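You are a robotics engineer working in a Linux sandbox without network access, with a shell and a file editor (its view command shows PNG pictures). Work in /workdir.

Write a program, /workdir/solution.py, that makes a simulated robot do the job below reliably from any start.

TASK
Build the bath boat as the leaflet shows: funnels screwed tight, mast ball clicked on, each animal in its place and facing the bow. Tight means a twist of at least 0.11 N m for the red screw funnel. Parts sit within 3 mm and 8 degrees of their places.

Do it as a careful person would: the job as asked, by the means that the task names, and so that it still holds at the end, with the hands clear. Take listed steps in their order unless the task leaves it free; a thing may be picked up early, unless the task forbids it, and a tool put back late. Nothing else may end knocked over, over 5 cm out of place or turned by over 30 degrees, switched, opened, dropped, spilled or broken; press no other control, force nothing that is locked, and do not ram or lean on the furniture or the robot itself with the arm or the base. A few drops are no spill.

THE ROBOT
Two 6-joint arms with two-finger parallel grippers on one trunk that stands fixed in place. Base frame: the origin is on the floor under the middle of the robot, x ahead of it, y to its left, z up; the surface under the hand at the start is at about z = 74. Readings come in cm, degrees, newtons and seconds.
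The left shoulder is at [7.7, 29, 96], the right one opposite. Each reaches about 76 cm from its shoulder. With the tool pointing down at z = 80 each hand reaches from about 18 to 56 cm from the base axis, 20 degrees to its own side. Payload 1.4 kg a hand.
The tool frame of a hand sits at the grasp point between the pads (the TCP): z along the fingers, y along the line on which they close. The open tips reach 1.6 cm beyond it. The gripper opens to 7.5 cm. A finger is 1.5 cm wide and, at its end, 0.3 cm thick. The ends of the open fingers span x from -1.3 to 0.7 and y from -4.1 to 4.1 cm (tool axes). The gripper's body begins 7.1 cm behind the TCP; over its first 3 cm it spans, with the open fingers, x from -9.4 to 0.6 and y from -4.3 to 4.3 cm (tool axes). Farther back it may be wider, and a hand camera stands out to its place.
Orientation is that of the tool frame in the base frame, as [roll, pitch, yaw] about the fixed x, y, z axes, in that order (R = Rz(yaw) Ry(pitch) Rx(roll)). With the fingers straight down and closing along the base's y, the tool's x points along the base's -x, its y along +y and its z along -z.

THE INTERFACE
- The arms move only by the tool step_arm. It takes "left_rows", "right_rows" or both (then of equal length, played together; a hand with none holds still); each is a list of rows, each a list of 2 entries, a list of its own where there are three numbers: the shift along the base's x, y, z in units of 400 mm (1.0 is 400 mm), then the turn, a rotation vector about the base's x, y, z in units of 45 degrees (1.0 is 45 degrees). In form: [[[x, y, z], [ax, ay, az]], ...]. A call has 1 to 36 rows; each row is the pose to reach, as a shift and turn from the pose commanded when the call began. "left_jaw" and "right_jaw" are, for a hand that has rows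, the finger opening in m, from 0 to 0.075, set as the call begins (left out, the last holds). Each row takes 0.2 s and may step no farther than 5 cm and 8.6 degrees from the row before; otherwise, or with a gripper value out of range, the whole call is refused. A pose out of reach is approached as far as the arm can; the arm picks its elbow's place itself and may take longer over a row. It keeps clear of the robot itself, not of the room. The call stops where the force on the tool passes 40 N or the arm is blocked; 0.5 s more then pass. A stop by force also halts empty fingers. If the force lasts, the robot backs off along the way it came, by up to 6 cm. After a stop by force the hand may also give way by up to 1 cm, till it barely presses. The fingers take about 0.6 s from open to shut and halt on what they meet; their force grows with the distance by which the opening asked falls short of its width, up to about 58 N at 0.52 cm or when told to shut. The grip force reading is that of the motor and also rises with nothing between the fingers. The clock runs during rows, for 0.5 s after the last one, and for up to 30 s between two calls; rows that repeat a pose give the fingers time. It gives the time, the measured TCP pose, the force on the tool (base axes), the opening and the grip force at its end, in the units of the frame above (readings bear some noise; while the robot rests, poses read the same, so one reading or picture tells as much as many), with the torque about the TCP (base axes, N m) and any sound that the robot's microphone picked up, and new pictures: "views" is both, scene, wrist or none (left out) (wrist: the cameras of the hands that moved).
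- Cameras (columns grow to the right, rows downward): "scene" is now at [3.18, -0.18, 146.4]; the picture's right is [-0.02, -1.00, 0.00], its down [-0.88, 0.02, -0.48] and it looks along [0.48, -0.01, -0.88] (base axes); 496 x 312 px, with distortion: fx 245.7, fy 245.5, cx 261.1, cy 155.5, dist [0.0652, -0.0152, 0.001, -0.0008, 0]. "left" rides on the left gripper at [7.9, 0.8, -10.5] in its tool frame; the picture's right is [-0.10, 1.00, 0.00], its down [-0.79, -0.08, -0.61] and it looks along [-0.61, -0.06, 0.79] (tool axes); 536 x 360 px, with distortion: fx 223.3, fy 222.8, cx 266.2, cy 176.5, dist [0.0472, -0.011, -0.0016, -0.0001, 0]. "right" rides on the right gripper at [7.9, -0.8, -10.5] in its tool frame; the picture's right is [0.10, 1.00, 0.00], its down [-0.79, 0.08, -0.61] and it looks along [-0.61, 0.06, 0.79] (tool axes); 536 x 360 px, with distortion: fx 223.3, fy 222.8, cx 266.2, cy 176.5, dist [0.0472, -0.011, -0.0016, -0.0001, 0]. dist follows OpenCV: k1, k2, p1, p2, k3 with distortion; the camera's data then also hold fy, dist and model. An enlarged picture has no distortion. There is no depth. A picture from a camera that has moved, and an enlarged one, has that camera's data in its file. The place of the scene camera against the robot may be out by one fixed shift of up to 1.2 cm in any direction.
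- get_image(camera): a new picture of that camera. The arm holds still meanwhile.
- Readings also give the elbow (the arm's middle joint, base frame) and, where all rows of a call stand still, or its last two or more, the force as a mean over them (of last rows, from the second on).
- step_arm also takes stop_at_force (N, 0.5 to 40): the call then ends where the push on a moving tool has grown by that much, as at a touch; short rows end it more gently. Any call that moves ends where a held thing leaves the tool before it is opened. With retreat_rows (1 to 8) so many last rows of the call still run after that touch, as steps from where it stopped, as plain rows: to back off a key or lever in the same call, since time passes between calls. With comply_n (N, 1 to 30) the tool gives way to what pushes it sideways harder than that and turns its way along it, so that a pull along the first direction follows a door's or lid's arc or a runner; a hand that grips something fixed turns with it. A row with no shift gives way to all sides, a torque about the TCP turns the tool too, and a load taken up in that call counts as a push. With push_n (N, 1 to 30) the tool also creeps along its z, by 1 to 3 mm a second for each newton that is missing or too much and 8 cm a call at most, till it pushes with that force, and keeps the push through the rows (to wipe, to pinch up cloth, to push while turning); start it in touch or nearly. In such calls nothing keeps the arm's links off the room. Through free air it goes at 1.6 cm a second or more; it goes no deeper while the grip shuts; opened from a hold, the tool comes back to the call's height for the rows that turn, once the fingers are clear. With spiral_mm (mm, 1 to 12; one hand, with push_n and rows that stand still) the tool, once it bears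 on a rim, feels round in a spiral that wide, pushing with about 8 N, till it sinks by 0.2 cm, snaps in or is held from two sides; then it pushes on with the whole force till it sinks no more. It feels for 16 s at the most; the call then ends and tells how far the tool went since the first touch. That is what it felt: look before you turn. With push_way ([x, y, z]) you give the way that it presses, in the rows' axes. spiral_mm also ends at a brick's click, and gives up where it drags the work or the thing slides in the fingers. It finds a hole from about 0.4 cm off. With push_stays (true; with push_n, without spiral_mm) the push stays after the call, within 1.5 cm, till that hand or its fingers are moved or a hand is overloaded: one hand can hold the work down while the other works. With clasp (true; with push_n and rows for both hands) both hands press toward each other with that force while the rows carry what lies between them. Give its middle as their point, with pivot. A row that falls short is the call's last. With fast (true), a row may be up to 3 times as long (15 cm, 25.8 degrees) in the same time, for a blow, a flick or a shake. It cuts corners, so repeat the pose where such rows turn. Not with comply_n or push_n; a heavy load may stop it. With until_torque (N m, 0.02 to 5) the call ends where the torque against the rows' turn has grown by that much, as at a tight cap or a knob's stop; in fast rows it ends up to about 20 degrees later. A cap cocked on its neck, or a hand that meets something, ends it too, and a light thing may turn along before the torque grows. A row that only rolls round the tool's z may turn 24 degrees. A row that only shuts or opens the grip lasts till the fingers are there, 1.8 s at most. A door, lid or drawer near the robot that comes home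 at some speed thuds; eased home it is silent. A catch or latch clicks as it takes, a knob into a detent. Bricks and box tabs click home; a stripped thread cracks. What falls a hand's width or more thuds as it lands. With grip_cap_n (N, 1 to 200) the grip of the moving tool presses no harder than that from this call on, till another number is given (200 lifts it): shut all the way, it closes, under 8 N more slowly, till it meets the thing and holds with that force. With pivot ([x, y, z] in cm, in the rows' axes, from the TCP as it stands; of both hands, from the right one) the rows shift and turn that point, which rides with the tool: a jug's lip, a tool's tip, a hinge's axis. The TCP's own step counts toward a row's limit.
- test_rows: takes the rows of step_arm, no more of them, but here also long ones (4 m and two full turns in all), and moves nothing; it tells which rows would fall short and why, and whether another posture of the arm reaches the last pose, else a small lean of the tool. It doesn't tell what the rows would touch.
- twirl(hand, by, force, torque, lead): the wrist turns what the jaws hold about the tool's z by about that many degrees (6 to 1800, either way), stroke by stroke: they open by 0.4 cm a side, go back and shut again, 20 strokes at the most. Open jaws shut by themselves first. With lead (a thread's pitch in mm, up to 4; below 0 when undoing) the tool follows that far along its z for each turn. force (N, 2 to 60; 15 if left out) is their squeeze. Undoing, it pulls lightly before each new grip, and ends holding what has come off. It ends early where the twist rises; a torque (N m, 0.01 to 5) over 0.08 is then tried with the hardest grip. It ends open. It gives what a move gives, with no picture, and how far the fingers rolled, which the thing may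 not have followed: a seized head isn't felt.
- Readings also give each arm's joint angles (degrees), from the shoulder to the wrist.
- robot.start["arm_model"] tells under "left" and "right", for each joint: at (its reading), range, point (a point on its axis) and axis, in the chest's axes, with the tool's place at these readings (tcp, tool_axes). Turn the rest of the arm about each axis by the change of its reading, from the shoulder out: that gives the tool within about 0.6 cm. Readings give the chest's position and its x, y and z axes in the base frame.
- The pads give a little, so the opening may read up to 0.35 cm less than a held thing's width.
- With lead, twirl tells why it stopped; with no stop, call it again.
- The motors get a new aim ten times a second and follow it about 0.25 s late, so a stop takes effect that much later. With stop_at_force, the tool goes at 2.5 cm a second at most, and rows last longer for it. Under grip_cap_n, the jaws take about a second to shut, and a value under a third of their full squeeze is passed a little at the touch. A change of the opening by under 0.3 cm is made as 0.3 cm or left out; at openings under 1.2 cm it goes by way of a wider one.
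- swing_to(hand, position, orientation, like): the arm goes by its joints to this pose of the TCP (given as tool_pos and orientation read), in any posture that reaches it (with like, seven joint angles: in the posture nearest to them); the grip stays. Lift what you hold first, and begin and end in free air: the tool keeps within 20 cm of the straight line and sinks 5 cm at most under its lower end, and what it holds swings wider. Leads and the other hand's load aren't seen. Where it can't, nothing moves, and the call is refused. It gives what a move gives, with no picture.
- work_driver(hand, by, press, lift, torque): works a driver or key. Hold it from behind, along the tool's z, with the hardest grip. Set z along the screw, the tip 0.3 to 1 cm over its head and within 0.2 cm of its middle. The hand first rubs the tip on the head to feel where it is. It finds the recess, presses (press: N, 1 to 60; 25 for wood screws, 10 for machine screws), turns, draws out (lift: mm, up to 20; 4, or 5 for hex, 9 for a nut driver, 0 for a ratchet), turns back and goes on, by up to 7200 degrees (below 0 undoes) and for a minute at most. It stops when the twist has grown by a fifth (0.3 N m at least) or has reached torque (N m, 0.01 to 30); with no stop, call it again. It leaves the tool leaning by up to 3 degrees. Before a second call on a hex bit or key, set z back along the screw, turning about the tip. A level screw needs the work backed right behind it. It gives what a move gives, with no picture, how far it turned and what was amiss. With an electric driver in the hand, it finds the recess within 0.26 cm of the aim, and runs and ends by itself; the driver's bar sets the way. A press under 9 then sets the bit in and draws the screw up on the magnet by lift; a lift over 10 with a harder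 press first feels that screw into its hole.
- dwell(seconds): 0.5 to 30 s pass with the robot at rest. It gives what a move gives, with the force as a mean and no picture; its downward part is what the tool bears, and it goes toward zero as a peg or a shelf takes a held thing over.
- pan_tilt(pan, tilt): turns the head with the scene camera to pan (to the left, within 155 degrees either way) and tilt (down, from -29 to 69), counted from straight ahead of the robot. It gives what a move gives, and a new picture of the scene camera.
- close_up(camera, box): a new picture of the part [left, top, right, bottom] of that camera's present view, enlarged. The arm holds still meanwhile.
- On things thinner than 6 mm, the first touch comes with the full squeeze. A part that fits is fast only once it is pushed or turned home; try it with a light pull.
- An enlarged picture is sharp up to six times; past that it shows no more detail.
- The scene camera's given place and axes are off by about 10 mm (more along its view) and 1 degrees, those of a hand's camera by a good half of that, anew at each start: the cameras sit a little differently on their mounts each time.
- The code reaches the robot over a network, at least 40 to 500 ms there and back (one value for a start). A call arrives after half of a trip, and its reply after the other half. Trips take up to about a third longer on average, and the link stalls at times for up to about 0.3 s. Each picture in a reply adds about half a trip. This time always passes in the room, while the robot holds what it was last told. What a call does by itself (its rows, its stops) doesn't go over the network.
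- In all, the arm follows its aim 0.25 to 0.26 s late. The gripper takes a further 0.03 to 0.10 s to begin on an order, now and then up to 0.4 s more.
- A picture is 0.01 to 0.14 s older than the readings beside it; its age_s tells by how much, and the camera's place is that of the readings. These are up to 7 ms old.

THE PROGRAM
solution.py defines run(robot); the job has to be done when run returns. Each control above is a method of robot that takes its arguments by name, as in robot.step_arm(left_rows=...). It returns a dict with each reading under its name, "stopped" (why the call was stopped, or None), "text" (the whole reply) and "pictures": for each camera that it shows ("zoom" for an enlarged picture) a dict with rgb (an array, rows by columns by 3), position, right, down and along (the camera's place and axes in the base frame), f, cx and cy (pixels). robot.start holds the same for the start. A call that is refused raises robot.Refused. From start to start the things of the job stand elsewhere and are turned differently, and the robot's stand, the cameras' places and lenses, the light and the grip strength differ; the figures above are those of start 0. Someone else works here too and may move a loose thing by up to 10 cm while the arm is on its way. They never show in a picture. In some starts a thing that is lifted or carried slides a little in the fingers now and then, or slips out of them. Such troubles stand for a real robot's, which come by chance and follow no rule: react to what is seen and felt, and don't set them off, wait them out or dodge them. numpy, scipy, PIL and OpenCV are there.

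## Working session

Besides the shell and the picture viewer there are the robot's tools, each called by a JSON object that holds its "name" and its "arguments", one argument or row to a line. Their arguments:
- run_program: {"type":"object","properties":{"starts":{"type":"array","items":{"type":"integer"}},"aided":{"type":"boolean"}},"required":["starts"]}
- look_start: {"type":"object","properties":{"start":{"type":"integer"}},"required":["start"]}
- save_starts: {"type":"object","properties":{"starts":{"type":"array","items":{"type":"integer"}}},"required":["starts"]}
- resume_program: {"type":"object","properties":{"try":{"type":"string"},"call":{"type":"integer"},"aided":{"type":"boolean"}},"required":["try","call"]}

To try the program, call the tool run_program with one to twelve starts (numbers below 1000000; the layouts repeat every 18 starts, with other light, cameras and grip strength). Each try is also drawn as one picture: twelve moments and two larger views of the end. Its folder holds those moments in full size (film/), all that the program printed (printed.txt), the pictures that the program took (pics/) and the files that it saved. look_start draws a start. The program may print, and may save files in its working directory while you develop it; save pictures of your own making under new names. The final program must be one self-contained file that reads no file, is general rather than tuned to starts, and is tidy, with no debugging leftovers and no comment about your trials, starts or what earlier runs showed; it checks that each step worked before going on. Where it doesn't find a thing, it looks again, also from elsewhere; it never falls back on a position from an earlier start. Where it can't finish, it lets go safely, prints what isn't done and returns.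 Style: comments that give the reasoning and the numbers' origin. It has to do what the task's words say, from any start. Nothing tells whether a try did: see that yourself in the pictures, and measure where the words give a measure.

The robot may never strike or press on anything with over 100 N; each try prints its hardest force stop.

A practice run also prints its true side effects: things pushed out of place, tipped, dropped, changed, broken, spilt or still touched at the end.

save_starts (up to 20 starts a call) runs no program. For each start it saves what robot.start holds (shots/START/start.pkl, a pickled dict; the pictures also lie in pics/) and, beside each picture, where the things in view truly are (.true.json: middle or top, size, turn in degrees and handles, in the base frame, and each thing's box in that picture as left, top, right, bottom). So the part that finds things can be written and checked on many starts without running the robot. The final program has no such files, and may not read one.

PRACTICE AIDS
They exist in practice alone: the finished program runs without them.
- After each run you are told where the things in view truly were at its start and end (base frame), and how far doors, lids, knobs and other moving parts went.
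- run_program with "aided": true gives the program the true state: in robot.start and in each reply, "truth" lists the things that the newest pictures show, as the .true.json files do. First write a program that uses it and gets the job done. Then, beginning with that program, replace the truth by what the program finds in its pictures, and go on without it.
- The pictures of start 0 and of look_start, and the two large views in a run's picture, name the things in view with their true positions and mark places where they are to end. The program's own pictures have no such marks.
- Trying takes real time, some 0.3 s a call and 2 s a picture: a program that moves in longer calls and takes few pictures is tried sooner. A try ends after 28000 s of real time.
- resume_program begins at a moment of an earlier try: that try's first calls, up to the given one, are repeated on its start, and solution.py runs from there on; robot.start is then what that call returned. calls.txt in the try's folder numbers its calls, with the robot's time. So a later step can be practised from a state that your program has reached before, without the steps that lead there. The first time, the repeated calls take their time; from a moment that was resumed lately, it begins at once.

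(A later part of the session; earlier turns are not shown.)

```bash
cd /workdir; cat src/40_vision.py src/42_eyes.py | head -c 29900
```

```text
# --------------------------------------------------------------------------
# Fitting shapes to pictures
# --------------------------------------------------------------------------

def spread(shift=0.0, turn=0.0):
    """Covariance of a pose from standard deviations (cm, degrees), one or three of each."""
    sd = np.concatenate([np.broadcast_to(shift, 3), np.radians(np.broadcast_to(turn, 3))])
    return np.diag(np.maximum(sd, 1e-5) ** 2)


class Frame:
    """A pose relative to a parent; a thing is a frame that has a shape."""

    def __init__(self, local, parent=None, shape=None):
        self.local, self.parent, self.shape = local.copy(), parent, shape

    @property
    def T(self):
        return self.local if self.parent is None else self.parent.T @ self.local

    def lineage(self):
        return [self] + ([] if self.parent is None else self.parent.lineage())


def colour_features(rgb):
    """Log brightness and two chroma axes (red-green, yellow-blue) that ignore the lighting."""
    r, g, b = rgb[..., 0], rgb[..., 1], rgb[..., 2]
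    grey = (r + g + b) / 3 + 8
    return np.stack([0.6 * np.log(grey), (r - g) / grey * 0.71, (r + g - 2 * b) / grey * 0.41], -1)


PAINT_FEATURES = colour_features(np.array(list(PAINTS.values()), np.float32))


def paint_match(features, paint):
    """0 to 1: how well the chroma suits the paint. Gloss and shade change the saturation
    much more than the hue, so the saturation is judged more loosely."""
    wanted = PAINT_FEATURES[paint][..., 1:]
    strength = np.linalg.norm(wanted, axis=-1)
    way = unit(wanted)
    along = features[..., 1] * way[..., 0] + features[..., 2] * way[..., 1]
    across = features[..., 1] * way[..., 1] - features[..., 2] * way[..., 0]
    off = np.where(strength < 0.01, np.hypot(features[..., 1], features[..., 2]), across)
    loose = np.where(paint == PAINT['stripes'], 0.6, 0.07 + 0.33 * strength)
    return np.exp(-0.5 * (((along - strength) / loose) ** 2 + (off / (0.07 + 0.08 * strength)) ** 2))


class Picture:
    """An undistorted, colour-balanced picture whose camera rides on a frame."""

    def __init__(self, data, frame, balance):
        rgb = data['rgb'].astype(np.float32)
        self.f, self.centre = float(data['f']), np.array([data['cx'], data['cy']], float)
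        if data.get('dist') is not None:
            ideal = np.array([[self.f, 0, data['cx']], [0, self.f, data['cy']], [0, 0, 1]])
            real = ideal.copy()
            real[1, 1] = data.get('fy', self.f)
            maps = cv2.initUndistortRectifyMap(real, np.array(data['dist'], float), None, ideal,
                                               rgb.shape[1::-1], cv2.CV_32FC1)
            rgb = cv2.remap(rgb, *maps, cv2.INTER_CUBIC, borderMode=cv2.BORDER_REPLICATE)
        self.rgb = cv2.GaussianBlur(np.clip(rgb, 0, 255) * balance.astype(np.float32), (0, 0), 0.7)
        self.size = np.array(rgb.shape[1::-1])
        self.frame = frame

    def pixels(self, points):
        """Pixels of points given in the camera's axes."""
        return points[..., :2] / np.maximum(points[..., 2:], 0.5) * self.f + self.centre

    def project(self, points):
        return self.pixels(apply(inverse(self.frame.T), points))

    def on_plane(self, pixel, z):
        T = self.frame.T
        pixel = np.asarray(pixel, float)
        way = np.concatenate([(pixel - self.centre) / self.f, np.ones(pixel.shape[:-1] + (1,))], -1) @ T[:3, :3].T
        return T[:3, 3] + way * (z - T[2, 3]) / np.minimum(way[..., 2:], -1e-3)

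    def colours(self, pixels):
        pixels = pixels.astype(np.float32)
        return cv2.remap(self.rgb, pixels[..., 0], pixels[..., 1], cv2.INTER_LINEAR,
                         borderMode=cv2.BORDER_REPLICATE)


def camera_pose(data):
    u, _, v = np.linalg.svd(np.column_stack([data['right'], data['down'], data['along']]))
    return pose(data['position'], u @ v)


def colour_balance(rgb):
    """Channel gains that make the many nearly grey pixels (table, walls) truly grey."""
    pixels = rgb[::3, ::3].reshape(-1, 3).astype(float)
    pixels = pixels[(pixels.mean(1) > 50) & (np.ptp(pixels, axis=1) < 0.3 * pixels.mean(1))]
    return 1 / np.median(pixels / pixels.mean(1, keepdims=True), 0) if len(pixels) else np.ones(3)


def cast(picture, things, pixels):
    """All the front faces that cover these pixels: pixel index, depth, paint, thing index."""
    view = inverse(picture.frame.T)
    hits = [(np.zeros(0, int), np.zeros(0), np.zeros(0, int), np.zeros(0, int))]
    low, high = pixels.min(0), pixels.max(0)
    for number, thing in enumerate(things):
        V = apply(view @ thing.T, thing.shape.vertices)
        P = picture.pixels(V)
        if np.any(P.min(0) > high) or np.any(P.max(0) < low):
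            continue
        corners, depth = P[thing.shape.triangles], V[thing.shape.triangles, 2]
        u, v = corners[:, 1] - corners[:, 0], corners[:, 2] - corners[:, 0]
        area = u[:, 0] * v[:, 1] - u[:, 1] * v[:, 0]
        a, b = corners.min(1), corners.max(1)
        front = np.flatnonzero((area < -1e-6) & (depth.min(1) > 1) & (a < high).all(1) & (b > low).all(1))
        near = np.flatnonzero((pixels > P.min(0)).all(1) & (pixels < P.max(0)).all(1))
        x, y = pixels[near, :1], pixels[near, 1:]
        i, k = np.nonzero((x >= a[front, 0]) & (x <= b[front, 0]) & (y >= a[front, 1]) & (y <= b[front, 1]))
        i, k = near[i], front[k]
        d = pixels[i] - corners[k, 0]
        s = (d[:, 0] * v[k, 1] - d[:, 1] * v[k, 0]) / area[k]
        t = (u[k, 0] * d[:, 1] - u[k, 1] * d[:, 0]) / area[k]
        inside = (s >= 0) & (t >= 0) & (s + t <= 1)
        i, k, s, t = i[inside], k[inside], s[inside], t[inside]
        z = 1 / ((1 - s - t) / depth[k, 0] + s / depth[k, 1] + t / depth[k, 2])
        hits.append((i, z, thing.shape.face_paint[k], np.full(len(i), number)))
    return [np.concatenate(column) for column in zip(*hits)]


def nearest_paint(count, index, depth, paint):
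    result = np.full(count, PAINT['table'])
    order = np.argsort(-depth)
    result[index[order]] = paint[order]
    return result


class Outline:
    """Points on the visible edges of one thing in one picture, and where they were found."""

    def __init__(self, picture, thing, scenery, most=260):
        self.picture, self.thing = picture, thing
        shape, T = thing.shape, inverse(picture.frame.T) @ thing.T
        ends = apply(T, shape.vertices)[shape.edges]
        facing = np.einsum('efk,ek->ef', shape.normals @ T[:3, :3].T, unit(ends[:, 0]))
        front = facing < 0
        crease = shape.sharp & (facing.max(1) < -0.12)
        border = (front[:, 0] != front[:, 1]) | (shape.sharp & front.any(1) & (facing.min(1) < -0.12) & ~crease
                                                 & (np.ptp(facing, axis=1) > 1e-6))
        P = picture.pixels(ends)
        chosen = np.flatnonzero((crease | border) & (ends[:, :, 2].min(1) > 1)
                                & (P.max(1) > 0).all(1) & (P.min(1) < picture.size).all(1))
        spans = np.linalg.norm(P[chosen, 1] - P[chosen, 0], axis=1)
        total = np.concatenate([[0], np.cumsum(spans)])
        stations = np.arange(1.5, total[-1], max(3.0, total[-1] / (8 * most)))
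        k = np.searchsorted(total, stations) - 1
        edge, share = chosen[k], (stations - total[k]) / spans[k]
        points = ends[edge, 0] + share[:, None] * (ends[edge, 1] - ends[edge, 0])
        pixels = picture.pixels(points)
        keep = np.flatnonzero((pixels > 4).all(1) & (pixels < picture.size - 5).all(1))
        keep = keep[np.linspace(0, len(keep) - 1, min(len(keep), 2 * most)).astype(int)]
        edge, share, points, pixels = edge[keep], share[keep], points[keep], pixels[keep]
        way = unit(P[edge, 1] - P[edge, 0])
        # The normal points from the better-seen face (inside) to what lies beyond the edge.
        first = facing[edge, 0] <= facing[edge, 1]
        normal = np.column_stack([-way[:, 1], way[:, 0]]) * np.where(first, 1, -1)[:, None]
        inside = shape.paints[edge, np.where(first, 0, 1)]
        outside = shape.paints[edge, np.where(first, 1, 0)]
        n = len(edge)
        hidden = np.zeros(n, bool)
        if n:
            probes = np.vstack([pixels + 0.3 * normal, pixels + 2.5 * normal, pixels - 2.5 * normal])
            i, z, paint, owner = cast(picture, scenery, probes)
            own = owner == scenery.index(thing)
            margin = np.where(own, 0.06, 0.1) + np.where(i < n, 1.5, 9) * z / picture.f
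            hidden[i[(z < points[i % n, 2] - margin) & ((i < n) | ~own)] % n] = True
            beyond = (i >= n) & (i < 2 * n)
            outside = np.where(crease[edge], outside, nearest_paint(n, i[beyond] - n, z[beyond], paint[beyond]))
        keep = ~hidden & (inside != PAINT['any'])
        self.edge, self.share, self.normal = edge[keep], share[keep], normal[keep]
        self.inside, self.outside = inside[keep], outside[keep]
        self.points = apply(inverse(T), points[keep])
        self.faint, self.border = self.inside == self.outside, ~crease[self.edge]
        self.round = ~shape.sharp[self.edge]
        self.found, self.weight = pixels[keep], np.zeros(keep.sum())
        self.scale = picture.f / np.median(points[keep, 2]) if keep.any() else 1.0   # pixels a cm
        self.reach = 3

    def search(self, distance):
        """Look that far (cm) along each normal for the step that best suits the paints on its two sides."""
        reach = self.reach = int(np.clip(distance * self.scale, 3, 36))
        pixels = self.picture.project(apply(self.thing.T, self.points))
        t = np.arange(-reach - 3, reach + 4, dtype=float)
        line = pixels[:, None] + t[None, :, None] * self.normal[:, None]
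        beside = self.normal[:, None, ::-1] * (1, -1)
        rgb = sum(self.picture.colours(line + k * beside) for k in (-1, 0, 1)) / 3
        features = colour_features(rgb)
        step = features[:, 2:-4] - features[:, 4:-2]
        size = np.linalg.norm(step, axis=2)
        expected = (PAINT_FEATURES[self.inside] - PAINT_FEATURES[self.outside]) * (0.5, 1, 1)
        agreement = np.einsum('ntk,nk->nt', step, unit(expected))
        striped = (self.inside == PAINT['stripes']) | (self.outside == PAINT['stripes'])
        agreement[striped] = np.maximum(agreement[striped], 0.5 * size[striped])
        score = np.maximum(agreement, 0) + 0.15 * size
        # Between faces of one paint only the shading differs; grain alone makes steps of 0.02.
        score = np.where(self.faint[:, None], size ** 2 / (size ** 2 + 0.04 ** 2), score / (score + 0.1))
        # Steel takes on the colours around it, and so does the rim of a glossy, round part.
        deeper = colour_features(self.picture.colours(line[:, 3:-3] - 0.25 * self.scale * self.normal[:, None]))
        mirror = np.where((self.inside == PAINT['steel'])[:, None], 0.7,
                          0.4 * self.round[:, None] * paint_match(deeper, self.inside[:, None]))
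        score *= 0.08 + np.maximum(paint_match(features[:, :-6], self.inside[:, None]), mirror)
        score *= 0.35 + 0.65 * paint_match(features[:, 6:], self.outside[:, None])
        score *= np.exp(-0.5 * (t[3:-3] / (1.2 * reach)) ** 2)
        # The edge itself is at the nearest peak of the plain gradient: chroma would bias it.
        gradient = np.linalg.norm(rgb[:, 2:] - rgb[:, :-2], axis=2)
        rows = np.arange(len(pixels))
        best = score.argmax(1)
        quality = score[rows, best]
        k = best + 1 + np.stack([gradient[rows, best + j] for j in (1, 2, 3)]).argmax(0)
        a, b, c = gradient[rows, k - 1], gradient[rows, k], gradient[rows, k + 1]
        offset = t[k + 1] + np.clip(0.5 * (a - c) / np.minimum(a - 2 * b + c, -1e-6), -0.6, 0.6)
        self.found = pixels + offset[:, None] * self.normal
        self.weight = np.clip((quality - 0.12) / 0.35, 0, 1) * ((b >= a) & (b >= c))
        self.weight *= np.where(self.faint, 0.5 if distance < 0.35 or reach <= 5 else 0.1, 1.0)

    def residuals(self):
        """Pixels from each point to its edge, the points, and how a shift of them tells on it."""
        world = apply(self.thing.T, self.points)
        C = self.picture.frame.T
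        X = apply(inverse(C), world)
        r = np.sum((self.found - self.picture.pixels(X)) * self.normal, 1)
        slope = np.column_stack([self.normal, -np.sum(self.normal * X[:, :2], 1) / X[:, 2]])
        return r, world, slope * (self.picture.f / X[:, 2:]) @ C[:3, :3].T

    def tolerance(self):
        """Pixels by which a true edge may be off: noise, and 0.15 mm of error in the shape."""
        return math.hypot(0.45, 0.015 * self.scale)


class Fit:
    """Moves frames till the things' edges lie on those of the pictures."""

    def __init__(self, doubts, views, reaches, most=260):
        """doubts: the frames that may move, each with its covariance in its parent's axes.
        views: rows of (pictures, things, other things that may hide them).
        reaches: how far (cm) edges are looked for in each round."""
        pairs = [(picture, thing, list(dict.fromkeys([*things, *others])))
                 for pictures, things, others in views for picture in pictures for thing in things]
        self.doubts, self.free = doubts, list(doubts)
        self.prior = [frame.local for frame in self.free]
        for reach in reaches:
            self.outlines = [Outline(*pair, most) for pair in pairs]
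            self.outlines = [outline for outline in self.outlines if len(outline.points) > 3]
            pairs = [pair for pair in pairs if any(pair[:2] == (o.picture, o.thing) for o in self.outlines)]
            for repeat in range(2):
                for outline in self.outlines:
                    outline.search(reach)
                for share in (1.0, 0.5, 0.3)[repeat:]:
                    self._step(share)

    def undo(self):
        for frame, prior in zip(self.free, self.prior):
            frame.local = prior

    def equations(self, outline, width):
        r, world, slope = outline.residuals()
        sigma = outline.tolerance()
        weight = outline.weight / (1 + (r / max(width * 0.6, 1.3 * sigma)) ** 2) ** 2
        # Errors along an outline are shared, so it counts as 40 independent points at most.
        weight *= min(1.0, 40 / len(r)) / sigma ** 2
        J = np.zeros((len(r), 6 * len(self.free)))
        of_thing, of_camera = outline.thing.lineage(), outline.picture.frame.lineage()
        for n, frame in enumerate(self.free):
            sign = (frame in of_thing) - (frame in of_camera)
            if sign:
                axes = np.eye(3) if frame.parent is None else frame.parent.T[:3, :3]
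                J[:, 6 * n:6 * n + 3] = sign * slope @ axes
                J[:, 6 * n + 3:6 * n + 6] = sign * np.cross(world - frame.T[:3, 3], slope) @ axes
        return J, r, weight

    def prior_equations(self):
        H, g = np.zeros((6 * len(self.free),) * 2), np.zeros(6 * len(self.free))
        for n, (frame, prior) in enumerate(zip(self.free, self.prior)):
            block = slice(6 * n, 6 * n + 6)
            H[block, block] = np.linalg.inv(self.doubts[frame])
            g[block] = H[block, block] @ difference(prior, frame.local)
        return H, g

    def _step(self, share):
        H, g = self.prior_equations()
        for outline in self.outlines:
            J, r, weight = self.equations(outline, share * outline.reach)
            # Blur or the model may make a whole outline too wide: that much is not read as depth.
            rim = weight * outline.border
            wider = J.T @ rim / (rim.sum() + (0.7 * outline.tolerance()) ** -2)
            H += J.T @ (J * weight[:, None]) - np.outer(wider, J.T @ rim)
            g += J.T @ (r * weight) - wider * (rim @ r)
        self.information = H
        for frame, d in zip(self.free, np.linalg.solve(H, g).reshape(-1, 6)):
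            frame.local = nudged(frame.local, d)

    def doubt(self, frame):
        n = 6 * self.free.index(frame)
        return np.linalg.inv(self.information)[n:n + 6, n:n + 6]

    def support(self, thing):
        """The share of the thing's clear edges that were found in place, and their number."""
        good = count = 0.0
        for outline in self.outlines:
            if outline.thing is thing:
                worth = np.where(outline.faint, 0.15, 1.0)
                close = np.abs(outline.residuals()[0]) < 2.5 * outline.tolerance()
                good += np.sum(worth * (close & (outline.weight > 0.2)))
                count += worth.sum()
        return good / max(count, 8.0), count


def seek(picture, thing, others, radius, yaws=(0,), grain=0.12):
    """Coarse search: slides the thing's outline over the picture, within radius (cm) of where
    it is thought to be and turned by each of the yaws. Gives (score, pose), the best first."""
    start = thing.local.copy()
    middle = thing.shape.vertices.mean(0)
    distance = length(apply(thing.T, middle) - picture.frame.T[:3, 3])
    step = max(1.0, grain * picture.f / distance)
    small = cv2.resize(picture.rgb, None, fx=1 / step, fy=1 / step, interpolation=cv2.INTER_AREA)
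    n = int(radius * picture.f / distance / step) + 1
    features = np.pad(colour_features(small), ((n + 3, n + 3), (n + 3, n + 3), (0, 0)), mode='edge')
    matches, results = {}, []
    scenery = [thing] + [other for other in others if other is not thing]
    penalty = 1 - 0.1 * np.add.outer(*[np.linspace(-1, 1, 2 * n + 1, dtype=np.float32) ** 2] * 2)
    for yaw in yaws:
        thing.local = start @ upright(0, 0, 0, yaw)
        outline = Outline(picture, thing, scenery, 45)
        clear = np.flatnonzero(~outline.faint)
        if len(clear) < 8:
            continue
        total = np.zeros((2 * n + 1, 2 * n + 1), np.float32)
        for k in clear:
            inside, outside = outline.inside[k], outline.outside[k]
            if (inside, outside) not in matches:
                way = unit((PAINT_FEATURES[inside] - PAINT_FEATURES[outside]) * (0.5, 1, 1))
                matches[inside, outside] = (paint_match(features, inside).astype(np.float32),
                                            (features @ way).astype(np.float32))
            match, contrast = matches[inside, outside]
            a, b = [np.s_[y:y + 2 * n + 1, x:x + 2 * n + 1] for x, y in
                    (np.rint((outline.found[k] + 0.5) / step + 2.5 + s * outline.normal[k]).astype(int)
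                     for s in (-1.2, 1.2))]
            rise = np.maximum(contrast[a] - contrast[b], 0)
            total += match[a] * rise / (rise + 0.1)
        total *= penalty / len(clear)
        y, x = np.unravel_index(total.argmax(), total.shape)
        here = apply(thing.T, middle)
        there = picture.on_plane(picture.project(here) + step * np.array([x - n, y - n]), here[2])
        results.append((float(total[y, x]), shifted(thing.T, there - here)))
    thing.local = start
    return sorted(results, key=lambda result: -result[0])


class Eye:
    """One of the three cameras; frame is where it truly is."""

    def __init__(self, robot, name, frame, data):
        self.robot, self.name, self.frame = robot, name, frame
        self.balance = colour_balance(data['rgb'])
        self.lens = Picture(data, frame, self.balance)
        self.k1, self.k2 = data['dist'][:2] if data.get('dist') is not None else (0, 0)

    def whole(self):
        return Picture(self.robot.get_image(camera=self.name)['pictures'][self.name], self.frame, self.balance)

    def zoom(self, points, margin=0.5):
        """An enlarged picture of the points and of margin (cm) around them."""
        lens = self.lens
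        X = apply(inverse(self.frame.T), points)
        ideal = np.clip(lens.pixels(X) - lens.centre, -1.5 * lens.f, 1.5 * lens.f)
        r2 = np.sum(ideal ** 2, 1, keepdims=True) / lens.f ** 2
        pixels = np.clip(lens.centre + ideal * (1 + self.k1 * r2 + self.k2 * r2 ** 2), 0, lens.size)
        pad = margin * lens.f / max(np.median(X[:, 2]), 5)
        low, high = pixels.min(0) - pad, pixels.max(0) + pad
        size = lens.size * np.clip(((high - low) / lens.size).max(), 1 / 6, 1)   # sharp up to six times
        corner = np.clip((low + high - size) / 2, 0, lens.size - size)
        box = [round(float(v), 1) for v in (*corner, *(corner + size))]
        return Picture(self.robot.close_up(camera=self.name, box=box)['pictures']['zoom'], self.frame, self.balance)


class Part(Frame):
    """A part of the boat. known: its place has been seen. done: it sits on the boat."""

    def __init__(self, name, kind):
        super().__init__(np.eye(4), shape=kind.shape)
        self.name, self.kind, self.known, self.done = name, kind, False, False
        self.home = None   # its seat on its support
        self.share = 0.0   # how well the head last saw its colours where it stands

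    def attach(self, parent):
        self.local, self.parent = self.T if parent is None else inverse(parent.T) @ self.T, parent

    def points(self):
        return apply(self.T, self.kind.points)


def on_table(shift, turn):
    """The doubt of something that stands flat on the table."""
    return spread((shift, shift, 0.01), (0.05, 0.05, turn))


def colour_share(picture, thing, others):
    """How much of what should be seen of the thing has its colours and stands out from the ground."""
    outline = picture.project(apply(thing.T, thing.shape.vertices))
    axes = np.linspace(np.maximum(outline.min(0) - 4, 0), np.minimum(outline.max(0) + 4, picture.size - 1), 28).T
    grid = np.stack(np.meshgrid(*axes), -1).reshape(-1, 2)
    index, depth, paint, owner = cast(picture, [thing] + [other for other in others if other is not thing], grid)
    paints = nearest_paint(len(grid), index, depth, np.where(owner == 0, paint, PAINT['any']))
    ground = paints == PAINT['table']
    seen = ~ground & (paints != PAINT['any'])
    if seen.sum() < 8:
        return 0.0
    features = colour_features(picture.colours(grid[None])[0])
    match = paint_match(features[seen], paints[seen])
    if ground.sum() > 8:
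        match *= np.clip(np.linalg.norm(features[seen] - np.median(features[ground], 0), axis=1) / 0.15, 0, 1)
    return float(match.mean())


def recognise(picture, part, others, radius, turn=180, camera_doubts=None):
    """Seeks a part that stands on the table, within radius (cm) and turn (degrees) of where it
    is thought to be. Leaves it at the best place and gives that place's merit, 0 to 1."""
    kind = part.kind
    step = 5 if kind.radius > 10 else 10 if kind.radius > 2.7 else 20
    half = min(turn, kind.symmetry / 2)
    yaws = [0] if kind.symmetry == ROUND else np.arange(-half, half + 1, step)
    best = (0.0, {part: part.local})
    tried = []
    for score, T in seek(picture, part, others, radius, yaws, max(0.12, kind.radius / 35)):
        if len(tried) == 3 or tried and score < 0.75 * tried[0][0]:
            break
        if all(abs(wrapped(yaw_of(T) - yaw, kind.symmetry)) > 2 * step for _, yaw in tried):
            tried.append((score, yaw_of(T)))
            part.local, reach = T, max(0.25, kind.radius / 18)
            doubts = {part: on_table(1, 0.01 if kind.symmetry == ROUND else 10), **(camera_doubts or {})}
            fit = Fit(doubts, [([picture], [part], others)], (reach, reach / 2.5), 90)
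            support, count = fit.support(part)
            merit = support * min(1, count / 30) * math.sqrt(colour_share(picture, part, others))
            best = max(best, (merit, {frame: frame.local for frame in doubts}), key=lambda entry: entry[0])
            fit.undo()
    for frame, local in best[1].items():
        frame.local = local
    return best[0]


class Plan:
    """The table from straight above, put together from pictures; rows run along x."""

    CELL, NEAR, FAR, SIDE = 0.25, 16, 88, 64

    def __init__(self, pictures):
        self.picture = pictures[0]
        x, y = np.meshgrid(np.arange(self.NEAR, self.FAR, self.CELL), np.arange(-self.SIDE, self.SIDE, self.CELL),
                           indexing='ij')
        self.points = np.stack([x, y, np.full(x.shape, TABLE + 1)], -1)
        self.rgb, self.seen = np.zeros(x.shape + (3,), np.float32), np.zeros(x.shape, bool)
        for picture in pictures:
            pixels = picture.project(self.points)
            inside = ((pixels > 1) & (pixels < picture.size - 2)).all(-1)
            self.rgb[inside] = picture.colours(pixels)[inside]
            self.seen |= inside
        self.table = np.median(self.rgb[self.seen], 0)
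        self.features = colour_features(self.rgb)
        change = self.features - colour_features(self.table)
        self.lightness, self.chroma = change[..., 0], np.hypot(change[..., 1], change[..., 2])

    def disc(self, radius):
        return cv2.getStructuringElement(cv2.MORPH_ELLIPSE, (2 * int(radius / self.CELL) + 1,) * 2)

    def cover(self, things):
        """The cells that these things hide, or that no picture shows."""
        mask = np.zeros(self.seen.shape, np.uint8)
        for thing in things:
            pixels = self.picture.project(apply(thing.T, thing.shape.vertices))
            cells = (self.picture.on_plane(pixels, TABLE + 1)[:, 1::-1] - (-self.SIDE, self.NEAR)) / self.CELL
            cv2.fillConvexPoly(mask, cv2.convexHull(np.clip(cells, -5000, 5000).astype(np.int32)), 1)
        return (cv2.dilate(mask, self.disc(0.5)) > 0) | ~self.seen

    def closed(self, mask, radius):
        return cv2.morphologyEx(mask.astype(np.uint8), cv2.MORPH_CLOSE, self.disc(radius))

    def foreign(self, things):
        """Cells that are plainly not table; darker ones may be shadows."""
        return self.closed(((self.lightness > 0.13) | (self.chroma > 0.08)) & ~self.cover(things), 1)

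    def beyond(self, things):
        """The leaflet and the floor: foreign patches far wider than any loose part."""
        return cv2.morphologyEx(self.foreign(things), cv2.MORPH_OPEN, self.disc(7))

    def patches(self, mask, least):
        """Middles and inner radii of the patches whose inner radius is at least that (cm)."""
        depth = cv2.GaussianBlur(cv2.distanceTransform(mask, cv2.DIST_L2, 5) * self.CELL, (0, 0), 4 * least)
        peaks = np.argwhere((depth > least) & (depth == cv2.dilate(depth, self.disc(1))))
        found = []
        for cell in sorted(map(tuple, peaks), key=lambda cell: -depth[cell]):
            if all(length(self.points[cell] - point) > 1.3 * size + 1 for point, size in found):
                found.append((self.points[cell], depth[cell]))
        return found

    def spots(self, things, kinds):
        """For each patch that none of the things explains, the kinds whose size and colours it has."""
        free = ~self.cover(things)
        coloured = (self.chroma > 0.11) & free
        if min(kind.radius for kind in kinds) > 10:
            searches = [(self.closed(coloured, 1.3), 2.5, kinds)]
        else:
            free &= self.beyond(things) == 0
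            plain = np.where(free & ~coloured, self.lightness, 0)
            ground = cv2.medianBlur((plain * 200 + 128).clip(0, 255).astype(np.uint8), 55) / 200 - 0.64
            pale = free & ~coloured & (plain > ground + 0.075) & (ground < 0.08)
            searches = [(self.closed(coloured & free, 0.8), 0.33, [kind for kind in kinds if not kind.grey]),
                        (self.closed(pale, 0.8), 0.5, [kind for kind in kinds if kind.grey])]
        for mask, least, sought in searches:
            for spot, size in self.patches(mask, least):
                near = self.features[np.linalg.norm(self.points - spot, axis=-1) < max(size, 0.8)]
                yield spot, [kind for kind in sought if 0.3 * kind.girth < size < 1.6 * kind.girth + 0.4 and np.mean(
                    np.max([paint_match(near, paint) for paint in kind.paints], 0) > 0.4) > 0.3]

    def walls(self, things):
        """The leaflet as a row of upright blocks, 30 cm high; floor beside the table is none."""
        mask = self.foreign(things) & cv2.dilate(self.beyond(things), self.disc(5))
        blocks = []
        for first in range(0, mask.shape[1], 12):
            rows = np.flatnonzero(mask[:, first:first + 12].sum(1) > 3)
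            if len(rows) and self.points[rows[0], first, 0] > 45:
                x, y = self.points[rows[0], first, :2]
                blocks.append((x + 10, y + 1.5, 1, 0, TABLE + 30, 10.5, 1.5, 0))
        return np.array(blocks, np.float32).reshape(-1, 8)


def survey(eye, parts, scenery):
    """Finds the parts whose places aren't known, the two large ones first. Gives the plan."""
    plan = Plan([eye.zoom([(x, y, TABLE) for x in (Plan.NEAR, Plan.FAR) for y in (-2 * side, side * Plan.SIDE)])
                 for side in (1, -1)])
    for large in (True, False):
        wanted = [part for part in parts if not part.known and (part.kind.radius > 10) == large]
        others = scenery + [part for part in parts if part.known]
        candidates = []
        sample = {part.kind: part for part in wanted}
        for spot, kinds in plan.spots(others, list(sample)) if wanted else []:
            picture = eye.zoom([spot], 22 if large else 11) if kinds else None
            for kind in kinds:
                part = sample[kind]
                at = picture.on_plane(picture.project(spot), TABLE + kind.bulk)
                part.parent, part.local = None, upright(at[0], at[1], TABLE)
                merit = recognise(picture, part, others, 1.5 + kind.radius / 3)
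                candidates.append((merit, part.name, part.local, colour_share(picture, part, others)))
        taken = []
        for merit, name, T, share in sorted(candidates, key=lambda candidate: -candidate[0]):
            part = next((part for part in wanted if part.name == name and not part.known), None)
            if part and merit > 0.4 and all(length(T[:3, 3] - other.T[:3, 3]) > other.kind.girth + 1 for other in taken):
                part.local, part.known, part.share = T, True, share
             
```

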